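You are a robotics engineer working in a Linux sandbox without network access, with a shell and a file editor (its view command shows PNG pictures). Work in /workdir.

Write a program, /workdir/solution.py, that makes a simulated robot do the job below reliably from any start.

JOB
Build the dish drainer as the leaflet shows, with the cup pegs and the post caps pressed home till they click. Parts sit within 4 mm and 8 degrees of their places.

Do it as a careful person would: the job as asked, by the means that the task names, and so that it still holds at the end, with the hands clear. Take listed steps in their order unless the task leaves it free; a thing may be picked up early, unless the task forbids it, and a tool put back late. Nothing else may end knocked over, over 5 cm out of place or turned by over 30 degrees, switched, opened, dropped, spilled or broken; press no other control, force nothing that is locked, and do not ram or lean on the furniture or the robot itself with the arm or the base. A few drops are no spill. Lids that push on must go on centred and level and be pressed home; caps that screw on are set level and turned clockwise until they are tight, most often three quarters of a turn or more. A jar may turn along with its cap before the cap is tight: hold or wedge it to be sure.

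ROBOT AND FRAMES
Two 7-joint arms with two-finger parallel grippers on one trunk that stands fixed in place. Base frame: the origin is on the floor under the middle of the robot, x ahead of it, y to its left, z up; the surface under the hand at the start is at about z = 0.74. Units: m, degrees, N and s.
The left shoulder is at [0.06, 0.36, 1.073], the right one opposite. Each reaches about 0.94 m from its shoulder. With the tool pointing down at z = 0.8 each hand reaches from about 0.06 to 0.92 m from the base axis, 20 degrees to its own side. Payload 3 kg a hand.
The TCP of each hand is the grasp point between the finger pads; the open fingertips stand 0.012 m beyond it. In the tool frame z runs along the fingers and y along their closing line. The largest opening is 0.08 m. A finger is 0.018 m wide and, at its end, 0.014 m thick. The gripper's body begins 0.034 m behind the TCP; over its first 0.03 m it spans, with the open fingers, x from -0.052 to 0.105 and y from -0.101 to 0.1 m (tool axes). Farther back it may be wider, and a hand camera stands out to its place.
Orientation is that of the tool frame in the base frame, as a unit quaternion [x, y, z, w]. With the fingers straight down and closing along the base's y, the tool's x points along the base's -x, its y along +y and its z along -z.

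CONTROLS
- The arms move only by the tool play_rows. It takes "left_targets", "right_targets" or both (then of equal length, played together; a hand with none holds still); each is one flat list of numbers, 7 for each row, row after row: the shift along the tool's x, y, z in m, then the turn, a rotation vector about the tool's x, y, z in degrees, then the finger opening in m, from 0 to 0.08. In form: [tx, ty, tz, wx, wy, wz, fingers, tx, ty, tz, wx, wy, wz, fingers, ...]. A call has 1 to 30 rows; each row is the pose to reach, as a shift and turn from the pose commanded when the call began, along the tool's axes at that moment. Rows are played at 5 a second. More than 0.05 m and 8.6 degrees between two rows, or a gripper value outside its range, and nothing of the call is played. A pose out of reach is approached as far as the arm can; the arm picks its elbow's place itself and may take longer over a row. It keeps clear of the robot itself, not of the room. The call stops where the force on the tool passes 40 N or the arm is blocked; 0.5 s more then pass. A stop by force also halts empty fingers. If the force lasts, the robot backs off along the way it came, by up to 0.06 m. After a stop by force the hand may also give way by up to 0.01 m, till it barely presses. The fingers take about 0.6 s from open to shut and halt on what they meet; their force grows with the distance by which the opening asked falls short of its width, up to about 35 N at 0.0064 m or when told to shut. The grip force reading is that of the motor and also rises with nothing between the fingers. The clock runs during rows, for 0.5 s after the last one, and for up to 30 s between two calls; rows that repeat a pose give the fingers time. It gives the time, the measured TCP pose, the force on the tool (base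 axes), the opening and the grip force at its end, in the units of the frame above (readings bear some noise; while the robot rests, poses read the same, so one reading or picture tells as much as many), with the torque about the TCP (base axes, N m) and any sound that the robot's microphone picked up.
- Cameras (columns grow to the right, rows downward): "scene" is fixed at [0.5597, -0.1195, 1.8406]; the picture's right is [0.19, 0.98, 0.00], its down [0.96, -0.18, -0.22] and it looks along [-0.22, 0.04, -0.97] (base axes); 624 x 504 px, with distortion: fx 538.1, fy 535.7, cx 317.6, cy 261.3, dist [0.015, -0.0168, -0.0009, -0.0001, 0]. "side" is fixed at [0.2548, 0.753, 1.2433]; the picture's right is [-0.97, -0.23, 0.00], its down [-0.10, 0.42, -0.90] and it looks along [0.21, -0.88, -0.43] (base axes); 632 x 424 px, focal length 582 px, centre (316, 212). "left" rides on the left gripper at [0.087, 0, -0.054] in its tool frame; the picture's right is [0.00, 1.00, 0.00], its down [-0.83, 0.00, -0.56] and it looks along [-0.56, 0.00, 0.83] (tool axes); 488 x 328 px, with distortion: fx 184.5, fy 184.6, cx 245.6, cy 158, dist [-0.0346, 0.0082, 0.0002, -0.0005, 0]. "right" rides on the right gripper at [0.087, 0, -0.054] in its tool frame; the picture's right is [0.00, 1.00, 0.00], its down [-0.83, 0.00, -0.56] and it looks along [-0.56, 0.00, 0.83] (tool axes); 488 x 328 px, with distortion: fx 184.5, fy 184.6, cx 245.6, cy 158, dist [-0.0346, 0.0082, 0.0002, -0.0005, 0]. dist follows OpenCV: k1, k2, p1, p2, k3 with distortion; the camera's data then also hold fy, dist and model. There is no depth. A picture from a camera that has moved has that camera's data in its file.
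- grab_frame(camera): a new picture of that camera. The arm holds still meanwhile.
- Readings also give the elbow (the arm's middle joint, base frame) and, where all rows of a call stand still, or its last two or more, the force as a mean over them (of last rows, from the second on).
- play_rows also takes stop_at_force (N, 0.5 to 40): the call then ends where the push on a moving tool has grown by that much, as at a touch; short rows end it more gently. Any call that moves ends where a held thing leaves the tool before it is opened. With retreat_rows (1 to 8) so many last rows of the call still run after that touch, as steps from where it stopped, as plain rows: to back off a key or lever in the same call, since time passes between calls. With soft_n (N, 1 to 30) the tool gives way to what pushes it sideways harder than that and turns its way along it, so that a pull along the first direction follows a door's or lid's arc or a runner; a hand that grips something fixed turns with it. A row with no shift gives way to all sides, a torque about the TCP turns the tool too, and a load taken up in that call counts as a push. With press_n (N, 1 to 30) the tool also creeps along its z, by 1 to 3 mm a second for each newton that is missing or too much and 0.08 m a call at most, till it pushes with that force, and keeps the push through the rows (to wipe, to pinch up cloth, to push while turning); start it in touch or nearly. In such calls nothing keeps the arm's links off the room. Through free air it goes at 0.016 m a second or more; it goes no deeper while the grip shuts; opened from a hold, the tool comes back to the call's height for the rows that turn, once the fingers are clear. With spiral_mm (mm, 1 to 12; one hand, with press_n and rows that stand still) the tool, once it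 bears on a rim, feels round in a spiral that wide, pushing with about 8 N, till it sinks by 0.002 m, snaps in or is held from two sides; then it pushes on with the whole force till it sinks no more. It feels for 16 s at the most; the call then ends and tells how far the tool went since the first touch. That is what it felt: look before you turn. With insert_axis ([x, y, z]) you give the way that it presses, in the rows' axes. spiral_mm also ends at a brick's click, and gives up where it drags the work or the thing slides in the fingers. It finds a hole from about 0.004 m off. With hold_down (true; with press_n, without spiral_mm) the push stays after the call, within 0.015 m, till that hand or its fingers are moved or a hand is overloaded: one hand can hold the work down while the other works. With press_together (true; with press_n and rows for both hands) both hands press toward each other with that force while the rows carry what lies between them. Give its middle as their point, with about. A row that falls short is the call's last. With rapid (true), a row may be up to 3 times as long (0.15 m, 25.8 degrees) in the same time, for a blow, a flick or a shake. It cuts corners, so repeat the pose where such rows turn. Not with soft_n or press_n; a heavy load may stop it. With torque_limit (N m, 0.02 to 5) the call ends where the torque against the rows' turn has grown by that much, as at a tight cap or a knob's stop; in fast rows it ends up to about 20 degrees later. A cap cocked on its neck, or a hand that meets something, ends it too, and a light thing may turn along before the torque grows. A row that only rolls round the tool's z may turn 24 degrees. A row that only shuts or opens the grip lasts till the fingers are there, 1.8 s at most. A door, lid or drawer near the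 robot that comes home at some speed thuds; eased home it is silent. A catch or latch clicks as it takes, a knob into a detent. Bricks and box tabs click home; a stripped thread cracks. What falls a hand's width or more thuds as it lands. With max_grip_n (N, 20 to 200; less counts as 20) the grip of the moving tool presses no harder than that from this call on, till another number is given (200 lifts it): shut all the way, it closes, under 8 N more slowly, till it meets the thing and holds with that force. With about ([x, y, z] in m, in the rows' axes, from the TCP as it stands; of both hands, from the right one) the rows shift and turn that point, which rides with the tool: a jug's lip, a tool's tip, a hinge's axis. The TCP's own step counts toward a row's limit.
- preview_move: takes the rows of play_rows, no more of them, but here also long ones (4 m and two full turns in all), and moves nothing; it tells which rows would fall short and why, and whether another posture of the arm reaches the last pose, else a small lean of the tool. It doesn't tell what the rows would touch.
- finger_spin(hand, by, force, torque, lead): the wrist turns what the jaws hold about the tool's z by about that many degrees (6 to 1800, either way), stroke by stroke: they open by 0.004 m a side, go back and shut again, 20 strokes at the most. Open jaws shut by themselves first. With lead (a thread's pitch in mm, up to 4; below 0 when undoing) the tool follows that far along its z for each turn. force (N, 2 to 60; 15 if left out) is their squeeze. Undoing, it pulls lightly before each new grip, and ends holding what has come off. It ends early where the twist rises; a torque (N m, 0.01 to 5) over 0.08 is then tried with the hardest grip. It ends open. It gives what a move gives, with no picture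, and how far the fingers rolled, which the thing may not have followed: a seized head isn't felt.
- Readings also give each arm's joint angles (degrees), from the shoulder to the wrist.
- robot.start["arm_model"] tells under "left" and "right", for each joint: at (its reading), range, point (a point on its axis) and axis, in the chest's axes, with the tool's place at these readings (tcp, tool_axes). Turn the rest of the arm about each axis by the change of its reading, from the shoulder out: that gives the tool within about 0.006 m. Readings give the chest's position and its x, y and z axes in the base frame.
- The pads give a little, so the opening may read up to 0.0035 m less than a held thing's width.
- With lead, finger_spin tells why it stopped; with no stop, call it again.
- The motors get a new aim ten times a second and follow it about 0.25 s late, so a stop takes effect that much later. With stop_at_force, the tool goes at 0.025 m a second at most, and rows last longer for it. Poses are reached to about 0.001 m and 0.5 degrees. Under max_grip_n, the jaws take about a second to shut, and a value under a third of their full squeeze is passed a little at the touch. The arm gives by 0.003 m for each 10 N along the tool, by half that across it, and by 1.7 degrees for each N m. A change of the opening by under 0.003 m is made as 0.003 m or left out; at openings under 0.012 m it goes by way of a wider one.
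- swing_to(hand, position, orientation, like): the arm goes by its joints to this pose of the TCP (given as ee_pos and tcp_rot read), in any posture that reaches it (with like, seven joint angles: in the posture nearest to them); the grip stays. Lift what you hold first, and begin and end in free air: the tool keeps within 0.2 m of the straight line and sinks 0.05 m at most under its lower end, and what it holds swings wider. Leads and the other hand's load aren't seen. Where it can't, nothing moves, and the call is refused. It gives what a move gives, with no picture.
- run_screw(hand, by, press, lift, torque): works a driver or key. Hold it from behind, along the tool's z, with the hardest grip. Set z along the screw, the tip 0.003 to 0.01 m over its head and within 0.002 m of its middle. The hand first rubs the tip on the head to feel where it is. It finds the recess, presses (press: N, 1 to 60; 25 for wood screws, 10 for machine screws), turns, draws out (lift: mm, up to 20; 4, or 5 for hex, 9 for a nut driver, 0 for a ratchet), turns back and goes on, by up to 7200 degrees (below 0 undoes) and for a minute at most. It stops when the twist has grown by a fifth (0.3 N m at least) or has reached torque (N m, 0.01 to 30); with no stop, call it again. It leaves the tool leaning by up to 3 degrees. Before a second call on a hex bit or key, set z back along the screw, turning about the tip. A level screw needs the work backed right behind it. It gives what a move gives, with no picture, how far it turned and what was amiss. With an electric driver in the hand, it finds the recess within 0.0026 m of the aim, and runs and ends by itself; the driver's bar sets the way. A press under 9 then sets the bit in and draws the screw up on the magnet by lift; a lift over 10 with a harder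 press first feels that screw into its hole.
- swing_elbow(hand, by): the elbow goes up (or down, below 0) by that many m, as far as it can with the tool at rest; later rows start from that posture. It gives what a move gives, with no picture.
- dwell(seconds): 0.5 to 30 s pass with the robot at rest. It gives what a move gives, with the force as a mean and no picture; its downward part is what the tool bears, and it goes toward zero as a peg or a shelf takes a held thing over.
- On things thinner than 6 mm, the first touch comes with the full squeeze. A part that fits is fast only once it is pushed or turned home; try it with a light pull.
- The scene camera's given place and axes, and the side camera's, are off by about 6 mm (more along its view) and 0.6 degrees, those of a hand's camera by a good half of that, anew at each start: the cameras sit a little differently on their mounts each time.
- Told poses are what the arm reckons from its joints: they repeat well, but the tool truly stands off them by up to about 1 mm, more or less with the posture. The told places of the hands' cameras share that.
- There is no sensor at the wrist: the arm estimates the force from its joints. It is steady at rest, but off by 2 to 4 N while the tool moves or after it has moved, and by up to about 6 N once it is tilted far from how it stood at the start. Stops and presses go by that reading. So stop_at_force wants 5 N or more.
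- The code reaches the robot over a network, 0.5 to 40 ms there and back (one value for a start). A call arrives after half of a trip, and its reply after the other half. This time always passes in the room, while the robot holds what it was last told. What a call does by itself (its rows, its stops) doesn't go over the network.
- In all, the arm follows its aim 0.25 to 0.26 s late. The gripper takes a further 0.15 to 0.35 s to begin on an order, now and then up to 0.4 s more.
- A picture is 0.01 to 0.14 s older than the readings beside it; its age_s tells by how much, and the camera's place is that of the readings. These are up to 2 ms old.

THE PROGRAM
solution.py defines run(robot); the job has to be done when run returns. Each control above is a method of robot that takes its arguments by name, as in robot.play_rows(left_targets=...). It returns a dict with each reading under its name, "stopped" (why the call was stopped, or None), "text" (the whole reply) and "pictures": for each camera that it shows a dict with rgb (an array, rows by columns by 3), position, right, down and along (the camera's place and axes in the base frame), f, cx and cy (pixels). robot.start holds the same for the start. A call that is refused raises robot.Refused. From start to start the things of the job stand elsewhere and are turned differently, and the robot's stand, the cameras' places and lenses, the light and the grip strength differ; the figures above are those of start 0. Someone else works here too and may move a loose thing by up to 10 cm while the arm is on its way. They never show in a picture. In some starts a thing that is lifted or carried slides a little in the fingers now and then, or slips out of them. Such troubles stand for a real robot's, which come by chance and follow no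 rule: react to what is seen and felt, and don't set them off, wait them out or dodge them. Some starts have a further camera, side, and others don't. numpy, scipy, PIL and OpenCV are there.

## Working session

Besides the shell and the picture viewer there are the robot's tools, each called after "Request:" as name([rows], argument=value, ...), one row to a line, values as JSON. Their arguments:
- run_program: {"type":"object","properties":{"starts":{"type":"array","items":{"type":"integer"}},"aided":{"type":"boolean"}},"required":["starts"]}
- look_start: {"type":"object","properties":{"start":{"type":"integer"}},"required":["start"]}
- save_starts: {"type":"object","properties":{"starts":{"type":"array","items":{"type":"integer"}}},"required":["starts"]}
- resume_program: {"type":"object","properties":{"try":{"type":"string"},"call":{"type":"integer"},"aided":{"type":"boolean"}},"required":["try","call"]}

Start 0 reads:
time: 0.0
left_ee_pos: [0.6149, 0.2923, 1.0459]
left_tcp_rot: [0.0, 1.0, 0.0, 0.0]
left_contact_force: [0.0, 0.0, 0.0]
left_wrist_torque: [0.0, 0.0, 0.0]
left_gripper_width: 0.0801
left_grip_force: 0.1
left_joint angles: [3.9, 3.3, 3.1, 118.3, -0.2, 58.4, 7.1]
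left_elbow: [0.1601, 0.349, 1.384]
right_ee_pos: [0.5749, -0.1878, 0.9966]
right_tcp_rot: [0.0, 1.0, 0.0, 0.0]
right_contact_force: [0.0, 0.0, 0.0]
right_wrist_torque: [0.0, 0.0, 0.0]
right_gripper_width: 0.0801
right_grip_force: 0.0
right_joint angles: [13.1, 4.2, 5.5, 125.0, -0.5, 50.8, 18.9]
right_elbow: [0.1599, -0.329, 1.3819]
chest position: [-0.0001, -0.0001, 1.0731]
chest axes: [[1.0, 0.0, 0.0], [0.0, 1.0, 0.0], [0.0, 0.0, 1.0]]
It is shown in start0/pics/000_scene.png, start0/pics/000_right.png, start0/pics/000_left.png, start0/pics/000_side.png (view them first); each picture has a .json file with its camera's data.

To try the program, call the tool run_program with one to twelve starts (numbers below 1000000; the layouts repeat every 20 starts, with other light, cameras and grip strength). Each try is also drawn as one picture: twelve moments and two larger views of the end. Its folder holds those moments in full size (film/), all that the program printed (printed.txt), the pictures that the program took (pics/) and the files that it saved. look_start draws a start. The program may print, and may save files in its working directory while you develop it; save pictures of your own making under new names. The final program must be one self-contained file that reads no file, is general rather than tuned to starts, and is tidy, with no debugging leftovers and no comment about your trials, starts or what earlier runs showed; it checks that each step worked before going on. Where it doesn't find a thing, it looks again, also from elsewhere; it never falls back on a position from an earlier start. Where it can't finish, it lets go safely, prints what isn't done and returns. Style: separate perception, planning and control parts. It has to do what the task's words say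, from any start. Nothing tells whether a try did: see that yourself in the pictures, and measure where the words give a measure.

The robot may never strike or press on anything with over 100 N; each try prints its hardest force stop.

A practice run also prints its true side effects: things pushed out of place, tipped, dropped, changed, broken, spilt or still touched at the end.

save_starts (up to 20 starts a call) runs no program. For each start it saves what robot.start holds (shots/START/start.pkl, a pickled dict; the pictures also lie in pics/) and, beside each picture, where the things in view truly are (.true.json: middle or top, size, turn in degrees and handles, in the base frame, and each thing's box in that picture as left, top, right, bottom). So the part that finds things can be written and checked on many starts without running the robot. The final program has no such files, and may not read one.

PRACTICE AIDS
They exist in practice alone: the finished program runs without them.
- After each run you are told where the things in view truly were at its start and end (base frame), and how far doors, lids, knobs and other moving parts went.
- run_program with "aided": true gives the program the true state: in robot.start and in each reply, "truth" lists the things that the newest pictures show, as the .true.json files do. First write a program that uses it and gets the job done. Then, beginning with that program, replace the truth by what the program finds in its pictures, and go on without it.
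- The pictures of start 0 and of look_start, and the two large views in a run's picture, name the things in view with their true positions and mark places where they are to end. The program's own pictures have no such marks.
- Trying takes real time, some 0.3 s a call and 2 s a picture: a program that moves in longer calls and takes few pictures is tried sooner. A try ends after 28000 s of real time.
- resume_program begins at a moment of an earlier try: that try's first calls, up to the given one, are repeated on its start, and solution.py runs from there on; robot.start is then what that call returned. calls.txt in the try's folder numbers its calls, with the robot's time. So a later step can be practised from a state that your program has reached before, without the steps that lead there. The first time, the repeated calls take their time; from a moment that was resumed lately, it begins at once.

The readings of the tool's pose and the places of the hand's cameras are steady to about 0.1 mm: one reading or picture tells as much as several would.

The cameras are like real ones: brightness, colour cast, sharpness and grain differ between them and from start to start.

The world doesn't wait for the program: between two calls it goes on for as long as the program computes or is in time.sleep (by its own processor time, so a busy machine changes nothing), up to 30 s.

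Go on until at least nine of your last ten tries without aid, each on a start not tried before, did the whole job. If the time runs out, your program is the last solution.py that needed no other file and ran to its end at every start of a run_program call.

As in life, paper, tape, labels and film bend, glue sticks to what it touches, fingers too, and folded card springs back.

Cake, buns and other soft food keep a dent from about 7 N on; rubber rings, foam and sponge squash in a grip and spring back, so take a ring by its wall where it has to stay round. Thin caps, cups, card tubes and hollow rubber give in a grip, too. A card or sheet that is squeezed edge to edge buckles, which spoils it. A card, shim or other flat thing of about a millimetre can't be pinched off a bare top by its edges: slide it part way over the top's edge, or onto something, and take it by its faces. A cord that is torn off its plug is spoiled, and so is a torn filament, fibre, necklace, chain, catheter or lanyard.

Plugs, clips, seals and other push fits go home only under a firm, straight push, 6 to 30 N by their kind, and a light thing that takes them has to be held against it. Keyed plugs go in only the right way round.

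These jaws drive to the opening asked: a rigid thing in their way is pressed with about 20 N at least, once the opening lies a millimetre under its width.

```bash
cd /workdir; ls -laR . | head -60; nproc; free -g; python3 -V
```

```text
.:
total 16
drwxr-xr-x  4 agent agent 4096 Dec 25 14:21 .
drwxr-xr-x 22 root  root  4096 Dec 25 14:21 ..
drwxr-xr-x  2 agent agent 4096 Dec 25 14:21 pics
drwxr-xr-x  3 agent agent 4096 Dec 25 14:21 start0

./pics:
total 8
drwxr-xr-x 2 agent agent 4096 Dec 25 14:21 .
drwxr-xr-x 4 agent agent 4096 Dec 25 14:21 ..

./start0:
total 12
drwxr-xr-x 3 agent agent 4096 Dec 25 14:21 .
drwxr-xr-x 4 agent agent 4096 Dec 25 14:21 ..
drwxr-xr-x 2 agent agent 4096 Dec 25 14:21 pics

./start0/pics:
total 1296
drwxr-xr-x 2 agent agent   4096 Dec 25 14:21 .
drwxr-xr-x 3 agent agent   4096 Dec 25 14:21 ..
-rw-r--r-- 1 agent agent    270 Jan  1  1970 000_left.json
-rw-r--r-- 1 agent agent 232993 Jan  1  1970 000_left.png
-rw-r--r-- 1 agent agent    276 Jan  1  1970 000_right.json
-rw-r--r-- 1 agent agent 220689 Jan  1  1970 000_right.png
-rw-r--r-- 1 agent agent    274 Jan  1  1970 000_scene.json
-rw-r--r-- 1 agent agent 462743 Jan  1  1970 000_scene.png
-rw-r--r-- 1 agent agent    198 Jan  1  1970 000_side.json
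-rw-r--r-- 1 agent agent 382548 Jan  1  1970 000_side.png
2
               total        used        free      shared  buff/cache   available
Mem:               3           0           3           0           0           3
Swap:              0           0           0
Python 3.13.15
```

View /workdir/start0/pics/000_scene.png

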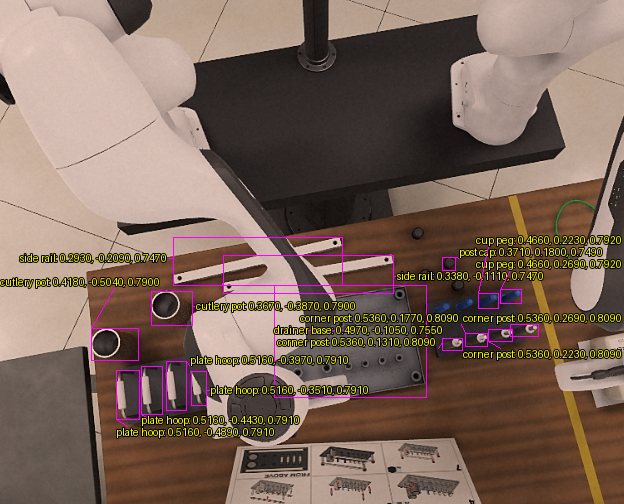

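View /workdir/start0/pics/000_right.png

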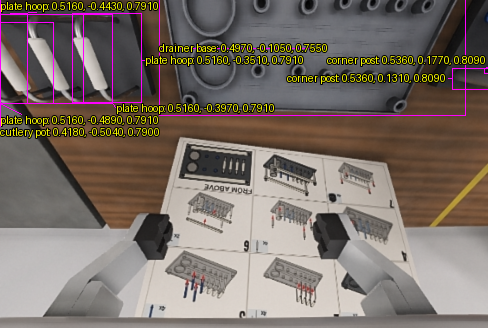

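View /workdir/start0/pics/000_left.png

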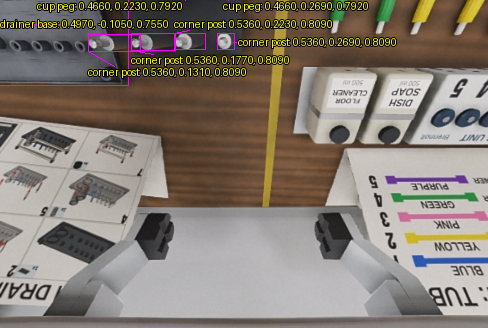

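View /workdir/start0/pics/000_side.png

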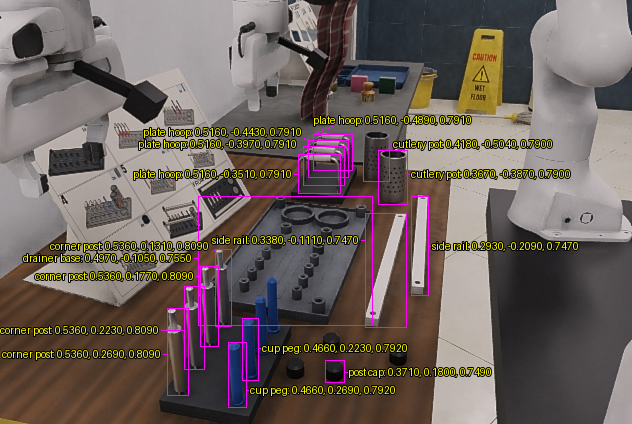

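Request:
save_starts(starts=[0,1,2,3,4,5,6,7,8,9,10,11,12,13,14,15,16,17,18,19])

```text
shots/0: start.pkl, pics/000_scene.true.json, pics/000_right.true.json, pics/000_left.true.json, pics/000_side.true.json
shots/1: start.pkl, pics/000_scene.true.json, pics/000_right.true.json, pics/000_left.true.json, pics/000_side.true.json
shots/2: start.pkl, pics/000_scene.true.json, pics/000_right.true.json, pics/000_left.true.json, pics/000_side.true.json
shots/3: start.pkl, pics/000_scene.true.json, pics/000_right.true.json, pics/000_left.true.json, pics/000_side.true.json
shots/4: start.pkl, pics/000_scene.true.json, pics/000_right.true.json, pics/000_left.true.json, pics/000_side.true.json
shots/5: start.pkl, pics/000_scene.true.json, pics/000_right.true.json, pics/000_left.true.json, pics/000_side.true.json
shots/6: start.pkl, pics/000_scene.true.json, pics/000_right.true.json, pics/000_left.true.json, pics/000_side.true.json
shots/7: start.pkl, pics/000_scene.true.json, pics/000_right.true.json, pics/000_left.true.json, pics/000_side.true.json
shots/8: start.pkl, pics/000_scene.true.json, pics/000_right.true.json, pics/000_left.true.json, pics/000_side.true.json
shots/9: start.pkl, pics/000_scene.true.json, pics/000_right.true.json, pics/000_left.true.json, pics/000_side.true.json
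shots/10: start.pkl, pics/000_scene.true.json, pics/000_right.true.json, pics/000_left.true.json, pics/000_side.true.json
shots/11: start.pkl, pics/000_scene.true.json, pics/000_right.true.json, pics/000_left.true.json, pics/000_side.true.json
shots/12: start.pkl, pics/000_scene.true.json, pics/000_right.true.json, pics/000_left.true.json, pics/000_side.true.json
shots/13: start.pkl, pics/000_scene.true.json, pics/000_right.true.json, pics/000_left.true.json, pics/000_side.true.json
shots/14: start.pkl, pics/000_scene.true.json, pics/000_right.true.json, pics/000_left.true.json, pics/000_side.true.json
shots/15: start.pkl, pics/000_scene.true.json, pics/000_right.true.json, pics/000_left.true.json, pics/000_side.true.json
shots/16: start.pkl, pics/000_scene.true.json, pics/000_right.true.json, pics/000_left.true.json, pics/000_side.true.json
shots/17: start.pkl, pics/000_scene.true.json, pics/000_right.true.json, pics/000_left.true.json, pics/000_side.true.json
shots/18: start.pkl, pics/000_scene.true.json, pics/000_right.true.json, pics/000_left.true.json, pics/000_side.true.json
shots/19: start.pkl, pics/000_scene.true.json, pics/000_right.true.json, pics/000_left.true.json, pics/000_side.true.json
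```

```bash
cd /workdir; ls -R shots | head -40; cat start0/pics/*.json
```

```text
shots:
0
1
10
11
12
13
14
15
16
17
18
19
2
3
4
5
6
7
8
9

shots/0:
pics
start.pkl

shots/0/pics:
000_left.json
000_left.png
000_left.true.json
000_right.json
000_right.png
000_right.true.json
000_scene.json
000_scene.png
000_scene.true.json
000_side.json
000_side.png
000_side.true.json

{"position": [0.5285, 0.2918, 1.1], "right": [0.0013, 1.0, 0.0007], "down": [0.827, -0.0014, 0.5622], "along": [0.5622, -0.0002, -0.827], "f": 184.5, "cx": 245.6, "cy": 158.0, "fy": 184.6, "dist": [-0.0346, 0.0082, 0.0002, -0.0005, 0], "model": "radial", "age_s": 0.083}{"position": [0.4869, -0.1878, 1.0496], "right": [0.0013, 1.0, 0.0005], "down": [0.8275, -0.0014, 0.5614], "along": [0.5614, -0.0003, -0.8275], "f": 184.5, "cx": 245.6, "cy": 158.0, "fy": 184.6, "dist": [-0.0346, 0.0082, 0.0002, -0.0005, 0], "model": "radial", "age_s": 0.105}{"position": [0.5597, -0.1195, 1.8406], "right": [0.189, 0.982, 0.0], "down": [0.957, -0.1842, -0.2242], "along": [-0.2202, 0.0424, -0.9745], "f": 538.1, "cx": 317.6, "cy": 261.3, "fy": 535.7, "dist": [0.015, -0.0168, -0.0009, -0.0001, 0], "model": "radial", "age_s": 0.095}{"position": [0.2548, 0.753, 1.2433], "right": [-0.9735, -0.2288, 0.0], "down": [-0.0979, 0.4166, -0.9038], "along": [0.2068, -0.8798, -0.4279], "f": 582.5, "cx": 316.0, "cy": 212.0, "age_s": 0.083}
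```

```bash
cd /workdir; cat shots/0/pics/000_scene.true.json; echo; cat shots/0/pics/000_side.true.json | head -c 3000; python3 -c "
import pickle
s=pickle.load(open('shots/0/start.pkl','rb'))
for k,v in s.items():
    if k!='pictures': print(k,v)
    else:
        for c,p in v.items(): print(c,{a:(b if a!='rgb' else b.shape) for a,b in p.items()})
"
```

```text
{"time_s": 0.0, "things": [{"name": "drainer base", "centre": [0.497, -0.105, 0.755], "size": [0.364, 0.2, 0.03], "yaw": -91.0, "tilt": 0, "foot_top_z": [0.74, 0.77], "box": [274, 285, 426, 397]}, {"name": "plate hoop", "centre": [0.516, -0.351, 0.791], "size": [0.013, 0.091, 0.094], "yaw": -90.0, "tilt": 0, "foot_top_z": [0.744, 0.838], "box": [191, 371, 206, 405]}, {"name": "corner post", "centre": [0.536, 0.269, 0.809], "size": [0.016, 0.016, 0.13], "yaw": -90.0, "tilt": 0, "foot_top_z": [0.744, 0.874], "box": [510, 324, 538, 336]}, {"name": "plate hoop", "centre": [0.516, -0.397, 0.791], "size": [0.013, 0.091, 0.094], "yaw": -90.0, "tilt": 0, "foot_top_z": [0.744, 0.838], "box": [166, 361, 186, 410]}, {"name": "corner post", "centre": [0.536, 0.223, 0.809], "size": [0.016, 0.016, 0.13], "yaw": -90.0, "tilt": 0, "foot_top_z": [0.744, 0.874], "box": [488, 329, 512, 341]}, {"name": "plate hoop", "centre": [0.516, -0.443, 0.791], "size": [0.013, 0.091, 0.094], "yaw": -90.0, "tilt": 0, "foot_top_z": [0.744, 0.838], "box": [141, 366, 162, 414]}, {"name": "corner post", "centre": [0.536, 0.177, 0.809], "size": [0.016, 0.016, 0.13], "yaw": -90.0, "tilt": 0, "foot_top_z": [0.744, 0.874], "box": [465, 333, 487, 346]}, {"name": "plate hoop", "centre": [0.516, -0.489, 0.791], "size": [0.013, 0.091, 0.094], "yaw": -90.0, "tilt": 0, "foot_top_z": [0.744, 0.838], "box": [116, 370, 139, 419]}, {"name": "corner post", "centre":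 [0.536, 0.131, 0.809], "size": [0.016, 0.016, 0.13], "yaw": -90.0, "tilt": 0, "foot_top_z": [0.744, 0.874], "box": [442, 338, 462, 350]}, {"name": "cutlery pot", "centre": [0.367, -0.387, 0.79], "size": [0.054, 0.054, 0.1], "yaw": -129.0, "tilt": 0, "foot_top_z": [0.74, 0.84], "box": [151, 291, 192, 325]}, {"name": "side rail", "centre": [0.293, -0.209, 0.747], "size": [0.354, 0.019, 0.014], "yaw": -87.0, "tilt": 0, "foot_top_z": [0.74, 0.754], "box": [173, 237, 342, 285]}, {"name": "cutlery pot", "centre": [0.418, -0.504, 0.79], "size": [0.054, 0.054, 0.1], "yaw": 91.0, "tilt": 0, "foot_top_z": [0.74, 0.84], "box": [91, 328, 138, 360]}, {"name": "side rail", "centre": [0.338, -0.111, 0.747], "size": [0.354, 0.019, 0.014], "yaw": -91.0, "tilt": 0, "foot_top_z": [0.74, 0.754], "box": [223, 255, 393, 293]}, {"name": "cup peg", "centre": [0.466, 0.269, 0.792], "size": [0.018, 0.018, 0.096], "yaw": -90.0, "tilt": 0, "foot_top_z": [0.744, 0.84], "box": [500, 289, 521, 303]}, {"name": "post cap", "centre": [0.371, 0.18, 0.749], "size": [0.023, 0.023, 0.018], "yaw": -102.0, "tilt": 0, "foot_top_z": [0.74, 0.758], "box": [442, 257, 455, 270]}, {"name": "cup peg", "centre": [0.466, 0.223, 0.792], "size": [0.018, 0.018, 0.096], "yaw": -90.0, "tilt": 0, "foot_top_z": [0.744, 0.84], "box": [478, 293, 498, 308]}]}
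{"time_s": 0.0, "things": [{"name": "drainer base", "centre": [0.497, -0.105, 0.755], "size": [0.364, 0.2, 0.03], "yaw": -91.0, "tilt": 0, "foot_top_z": [0.74, 0.77], "box": [198, 196, 372, 325]}, {"name": "plate hoop", "centre": [0.516, -0.351, 0.791], "size": [0.013, 0.091, 0.094], "yaw": -90.0, "tilt": 0, "foot_top_z": [0.744, 0.838], "box": [298, 154, 340, 193]}, {"name": "corner post", "centre": [0.536, 0.269, 0.809], "size": [0.016, 0.016, 0.13], "yaw": -90.0, "tilt": 0, "foot_top_z": [0.744, 0.874], "box": [167, 308, 188, 395]}, {"name": "plate hoop", "centre": [0.516, -0.397, 0.791], "size": [0.013, 0.091, 0.094], "yaw": -90.0, "tilt": 0, "foot_top_z": [0.744, 0.838], "box": [303, 146, 344, 185]}, {"name": "corner post", "centre": [0.536, 0.223, 0.809], "size": [0.016, 0.016, 0.13], "yaw": -90.0, "tilt": 0, "foot_top_z": [0.744, 0.874], "box": [184, 286, 204, 369]}, {"name": "plate hoop", "centre": [0.516, -0.443, 0.791], "size": [0.013, 0.091, 0.094], "yaw": -90.0, "tilt": 0, "foot_top_z": [0.744, 0.838], "box": [308, 140, 348, 177]}, {"name": "corner post", "centre": [0.536, 0.177, 0.809], "size": [0.016, 0.016, 0.13], "yaw": -90.0, "tilt": 0, "foot_top_z": [0.744, 0.874], "box": [200, 266, 218, 346]}, {"name": "plate hoop", "centre": [0.516, -0.489, 0.791], "size": [0.013, 0.091, 0.094], "yaw": -90.0, "tilt": 0, "foot_top_z": [0.744, 0.838], "box": [313, 134, 352, 170]}, {"name": "corner post", "centre": [0.536, 0.131, 0.809], "size": [0.016, 0.016, 0.13], "yaw": -90.0, "tilt": 0, "foot_top_z": [0.744, 0.874], "box": [215, 249, 231, 326]}, {"name": "cutlery pot", "centre": [0.367, -0.387, 0.79], "size": [0.054, 0.054, 0.1], "yaw": -129.0, "tilt": 0, "foot_top_z": [0.74, 0.84], "box": [378, 150, 407, 204]}, {"name": "side rail", "centre": [0.293, -0.209, 0.747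], "size": [0.354, 0.019, 0.014], "yaw": -87.0, "tilt": 0, "foot_top_z": [0.74, 0.754], "box": [411, 196, 428, 295]}, {"name": "cutlery pot", "centre": [0.418, -0.504, 0.79], "size": [0.054, 0.054, 0.1], "yaw": 91.0, "tilt": 0, "foot_top_z": [0.74, 0.84], "box": [363, 131, 389, 181]}, {"name": "side rail", "centre": [0.338, -0.111, 0.747], "size": [0.354, 0.019, 0.014], "yaw": -91.0, "tilt": 0, "foot_top_z": [0.74, 0.754], "box": [365, 213, 406, 327]}, {"name": "cup peg", "centre": [0.466, 0.269, 0.792], "size": [0.018, 0.018, 0.096], "yaw": -90.0, "tilt": 0, "foot_top_z": [0.744, 0.84], "box": [228, 342, 246, 407]}, {"name": "post cap", "centre": [0.371, 0.18, 0.749], "size": [0.023, 0.023, 0.018], "yaw": -102.0, "tilt": 0, "foot_top_z": [0.74, 0.758], "box": [325, 360, 344, 382]}, {"name": "cup peg", "centre": [0.466, 0.223, 0.792], "size": [0.018, 0.018, 0.096], "yaw": -90.0, "tilt": 0, "foot_top_z": [0.744, 0.84], "box": [242, 318, 258, 380]}]}stopped None
text time: 0.0
left_ee_pos: [0.6149, 0.2923, 1.0459]
left_tcp_rot: [0.0, 1.0, 0.0, 0.0]
left_contact_force: [0.0, 0.0, 0.0]
left_wrist_torque: [0.0, 0.0, 0.0]
left_gripper_width: 0.0801
left_grip_force: 0.1
left_joint angles: [3.9, 3.3, 3.1, 118.3, -0.2, 58.4, 7.1]
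left_elbow: [0.1601, 0.349, 1.384]
right_ee_pos: [0.5749, -0.1878, 0.9966]
right_tcp_rot: [0.0, 1.0, 0.0, 0.0]
right_contact_force: [0.0, 0.0, 0.0]
right_wrist_torque: [0.0, 0.0, 0.0]
right_gripper_width: 0.0801
right_grip_force: 0.0
right_joint angles: [13.1, 4.2, 5.5, 125.0, -0.5, 50.8, 18.9]
right_elbow: [0.1599, -0.329, 1.3819]
chest position: [-0.0001, -0.0001, 1.0731]
chest axes: [[1.0, 0.0, 0.0], [0.0, 1.0, 0.0], [0.0, 0.0, 1.0]]
time 0.0
left_ee_pos [0.6149, 0.2923, 1.0459]
left_tcp_rot [0.0, 1.0, 0.0, 0.0]
left_contact_force [0.0, 0.0, 0.0]
left_wrist_torque [0.0, 0.0, 0.0]
left_gripper_width 0.0801
left_grip_force 0.1
left_joint angles [3.9, 3.3, 3.1, 118.3, -0.2, 58.4, 7.1]
left_elbow [0.1601, 0.349, 1.384]
right_ee_pos [0.5749, -0.1878, 0.9966]
right_tcp_rot [0.0, 1.0, 0.0, 0.0]
right_contact_force [0.0, 0.0, 0.0]
right_wrist_torque [0.0, 0.0, 0.0]
right_gripper_width 0.0801
right_grip_force 0.0
right_joint angles [13.1, 4.2, 5.5, 125.0, -0.5, 50.8, 18.9]
right_elbow [0.1599, -0.329, 1.3819]
chest position [-0.0001, -0.0001, 1.0731]
chest axes [[1.0, 0.0, 0.0], [0.0, 1.0, 0.0], [0.0, 0.0, 1.0]]
scene {'position': array([ 0.5597, -0.1195,  1.8406]), 'right': array([0.189, 0.982, 0.   ]), 'down': array([ 0.957 , -0.1842, -0.2242]), 'along': array([-0.2202,  0.0424, -0.9745]), 'f': 538.1, 'cx': 317.6, 'cy': 261.3, 'fy': 535.7, 'dist': array([ 0.015 , -0.0168, -0.0009, -0.0001,  0.    ]), 'model': 'radial', 'age_s': 0.095, 'rgb': (504, 624, 3)}
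right {'position': array([ 0.4869, -0.1878,  1.0496]), 'right': array([1.3e-03, 1.0e+00, 5.0e-04]), 'down': array([ 0.8275, -0.0014,  0.5614]), 'along': array([ 5.614e-01, -3.000e-04, -8.275e-01]), 'f': 184.5, 'cx': 245.6, 'cy': 158.0, 'fy': 184.6, 'dist': array([-0.0346,  0.0082,  0.0002, -0.0005,  0.    ]), 'model': 'radial', 'age_s': 0.105, 'rgb': (328, 488, 3)}
left {'position': array([0.5285, 0.2918, 1.1   ]), 'right': array([1.3e-03, 1.0e+00, 7.0e-04]), 'down': array([ 0.827 , -0.0014,  0.5622]), 'along': array([ 5.622e-01, -2.000e-04, -8.270e-01]), 'f': 184.5, 'cx': 245.6, 'cy': 158.0, 'fy': 184.6, 'dist': array([-0.0346,  0.0082,  0.0002, -0.0005,  0.    ]), 'model': 'radial', 'age_s': 0.083, 'rgb': (328, 488, 3)}
side {'position': array([0.2548, 0.753 , 1.2433]), 'right': array([-0.9735, -0.2288,  0.    ]), 'down': array([-0.0979,  0.4166, -0.9038]), 'along': array([ 0.2068, -0.8798, -0.4279]), 'f': 582.5, 'cx': 316.0, 'cy': 212.0, 'age_s': 0.083, 'rgb': (424, 632, 3)}
arm_model {'left': {'at': [3.88, 3.33, 3.14, 118.29, -0.22, 58.38, 7.1], 'range': [[-164.0, 164.0], [-99.0, 99.0], [-164.0, 164.0], [6.0, 174.0], [-164.0, 164.0], [-33.0, 179.0], [-209.0, 119.0]], 'point': [[0.06, 0.36, 0.0], [0.06, 0.36, 0.0], [0.0783, 0.3588, 0.3155], [0.1601, 0.3487, 0.3107], [0.5275, 0.3031, 0.1797], [0.5275, 0.3031, 0.1797], [0.6148, 0.2921, 0.0727]], 'axis': [[0.0, 0.0, -1.0], [0.0677, 0.9977, 0.0], [-0.058, 0.0039, -0.9983], [0.1221, 0.9925, -0.0032], [-0.845, 0.1056, 0.5242], [0.1241, 0.9923, 0.0001], [-0.0002, -0.0001, 1.0]], 'slides': [False, False, False, False, False, False, False], 'tcp': [0.6149, 0.2922, -0.0273], 'tool_axes': [[-1.0, 0.0006, -0.0002], [0.0006, 1.0, 0.0001], [0.0002, 0.0001, -1.0]]}, 'right': {'at': [13.06, 4.17, 5.47, 125.02, -0.51, 50.84, 18.86], 'range':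 [[-164.0, 164.0], [-99.0, 99.0], [-164.0, 164.0], [6.0, 174.0], [-164.0, 164.0], [-33.0, 179.0], [-209.0, 119.0]], 'point': [[0.06, -0.36, 0.0], [0.06, -0.36, 0.0], [0.0824, -0.3548, 0.3152], [0.1604, -0.3286, 0.3092], [0.4917, -0.2164, 0.1306], [0.4917, -0.2164, 0.1306], [0.575, -0.188, 0.0236]], 'axis': [[0.0, 0.0, 1.0], [-0.226, 0.9741, 0.0], [0.0708, 0.0164, 0.9974], [-0.3176, 0.9482, 0.0069], [0.7337, 0.2504, -0.6317], [-0.3229, 0.9464, 0.0], [-0.0003, -0.0001, -1.0]], 'slides': [False, False, False, False, False, False, False], 'tcp': [0.5749, -0.188, -0.0764], 'tool_axes': [[-1.0, 0.0004, 0.0003], [0.0004, 1.0, -0.0001], [-0.0003, -0.0001, -1.0]]}}
```

```bash
cd /workdir; python3 -c "
import cv2,numpy as np
ims=[cv2.imread(f'shots/{i}/pics/000_scene.png') for i in range(20)]
print([i.shape for i in ims])
ims=[cv2.resize(i,(624,504)) for i in ims]
for k in range(0,20,6):
    g=ims[k:k+6]
    while len(g)<6: g.append(np.zeros_like(ims[0]))
    cv2.imwrite(f'pics/m{k}.png',np.vstack([np.hstack(g[:3]),np.hstack(g[3:])]))
"
```

```text
[(504, 624, 3), (504, 624, 3), (504, 624, 3), (504, 624, 3), (504, 624, 3), (504, 624, 3), (504, 624, 3), (504, 624, 3), (504, 624, 3), (504, 624, 3), (504, 624, 3), (504, 624, 3), (504, 624, 3), (504, 624, 3), (504, 624, 3), (504, 624, 3), (504, 624, 3), (504, 624, 3), (504, 624, 3), (504, 624, 3)]
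```

View /workdir/pics/m0.png

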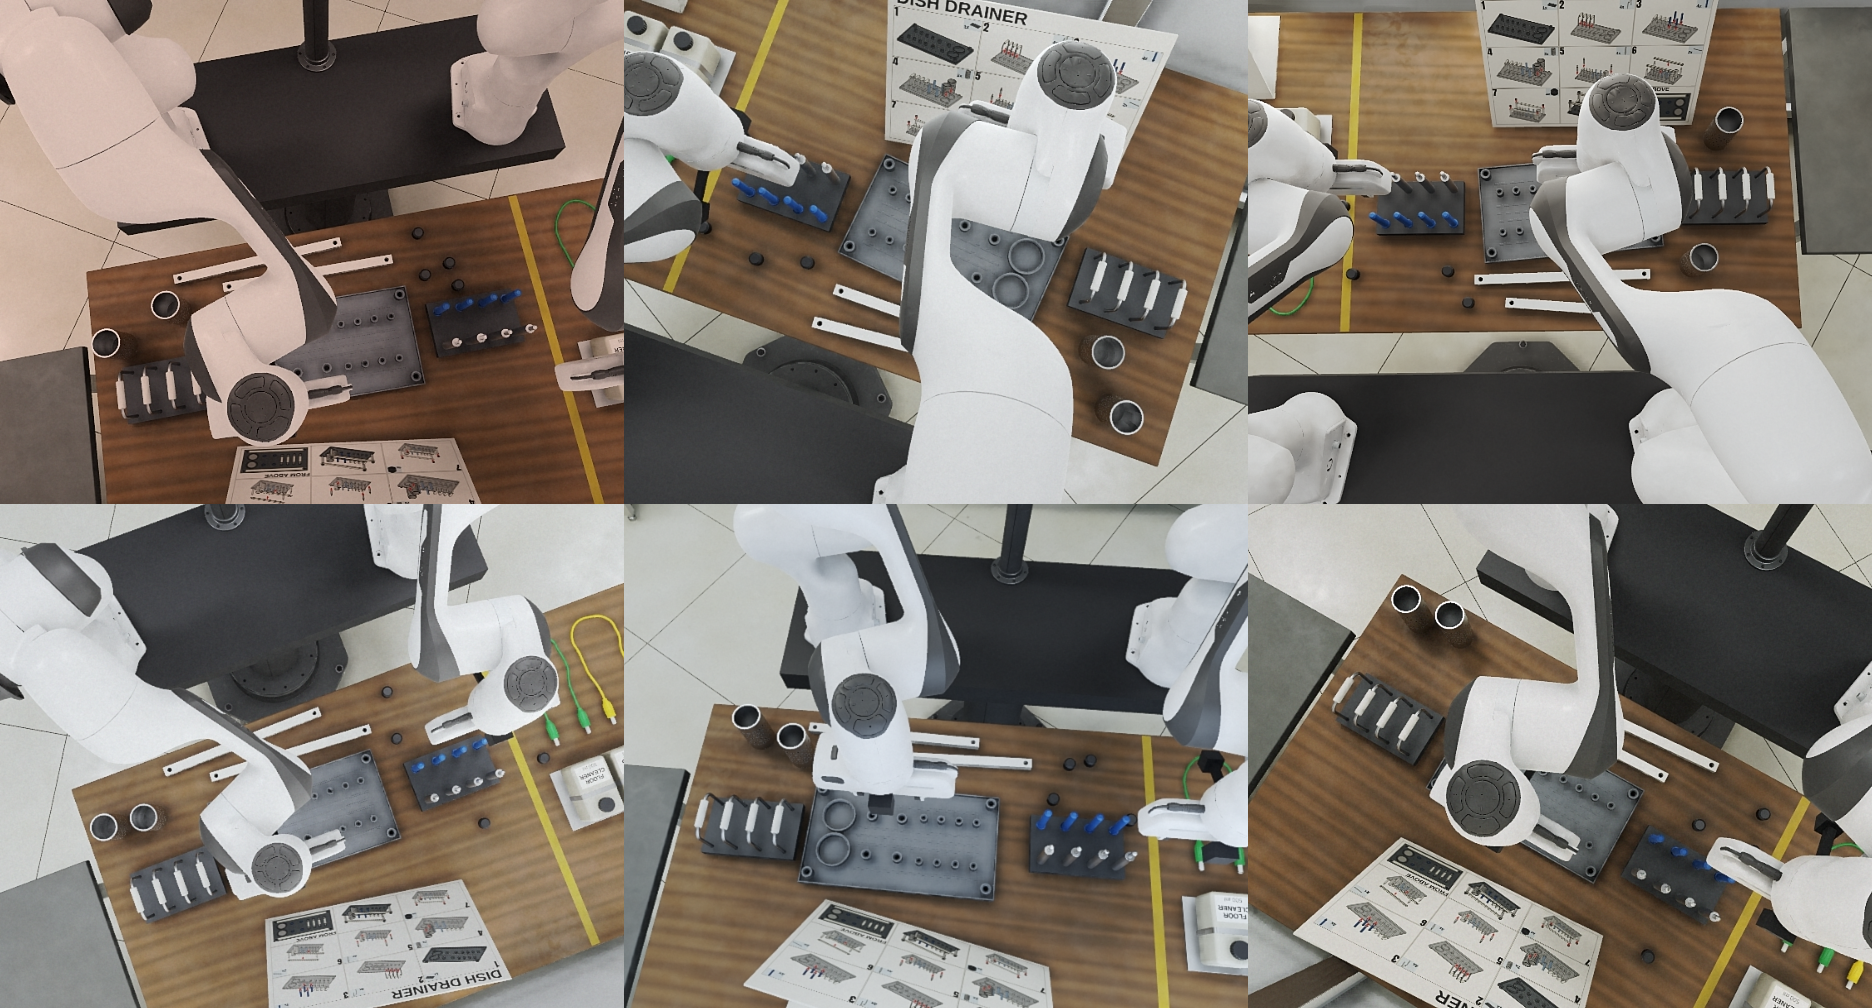

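View /workdir/pics/m6.png

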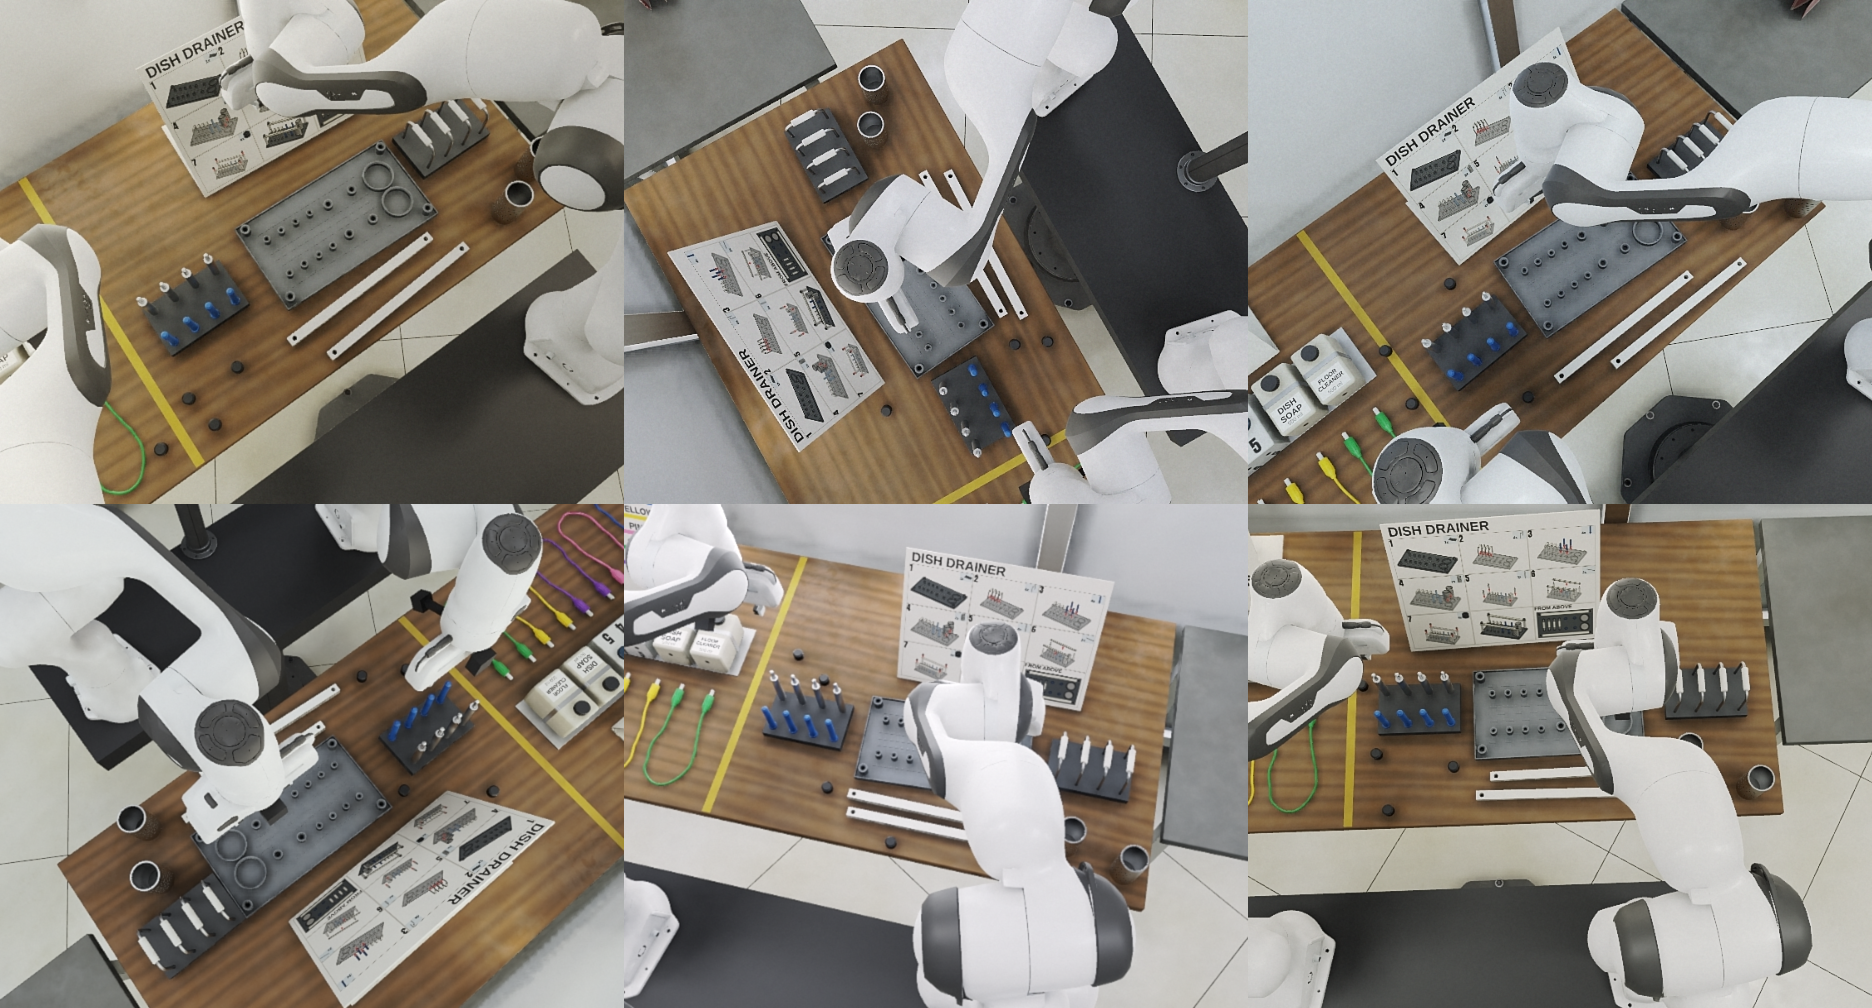

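Request:
look_start(start=1)

```text
time: 0.0
left_ee_pos: [0.4801, 0.0701, 0.98]
left_tcp_rot: [-0.001, 1.0, 0.0, 0.0]
left_contact_force: [0.0, 0.0, 0.0]
left_wrist_torque: [0.0, 0.0, 0.0]
left_gripper_width: 0.0801
left_grip_force: 0.0
left_joint angles: [25.9, 0.5, 8.7, 132.4, -0.1, 47.0, 34.7]
left_elbow: [0.1301, 0.3121, 1.388]
right_ee_pos: [0.599, -0.3227, 1.0437]
right_tcp_rot: [-0.001, 1.0, 0.0, 0.0]
right_contact_force: [0.0, 0.0, 0.0]
right_wrist_torque: [0.0, 0.0, 0.0]
right_gripper_width: 0.0801
right_grip_force: 0.0
right_joint angles: [2.8, 0.4, 1.1, 122.3, 0.0, 57.4, 3.9]
right_elbow: [0.144, -0.354, 1.3879]
chest position: [0.0, -0.0002, 1.0729]
chest axes: [[1.0, 0.0004, 0.0], [-0.0004, 1.0, 0.0], [0.0, 0.0, 1.0]]
pictures: runs/002_start1/pics/000_scene.png, runs/002_start1/pics/000_right.png, runs/002_start1/pics/000_left.png, runs/002_start1/pics/000_side.png
```

View /workdir/runs/002_start1/pics/000_scene.png

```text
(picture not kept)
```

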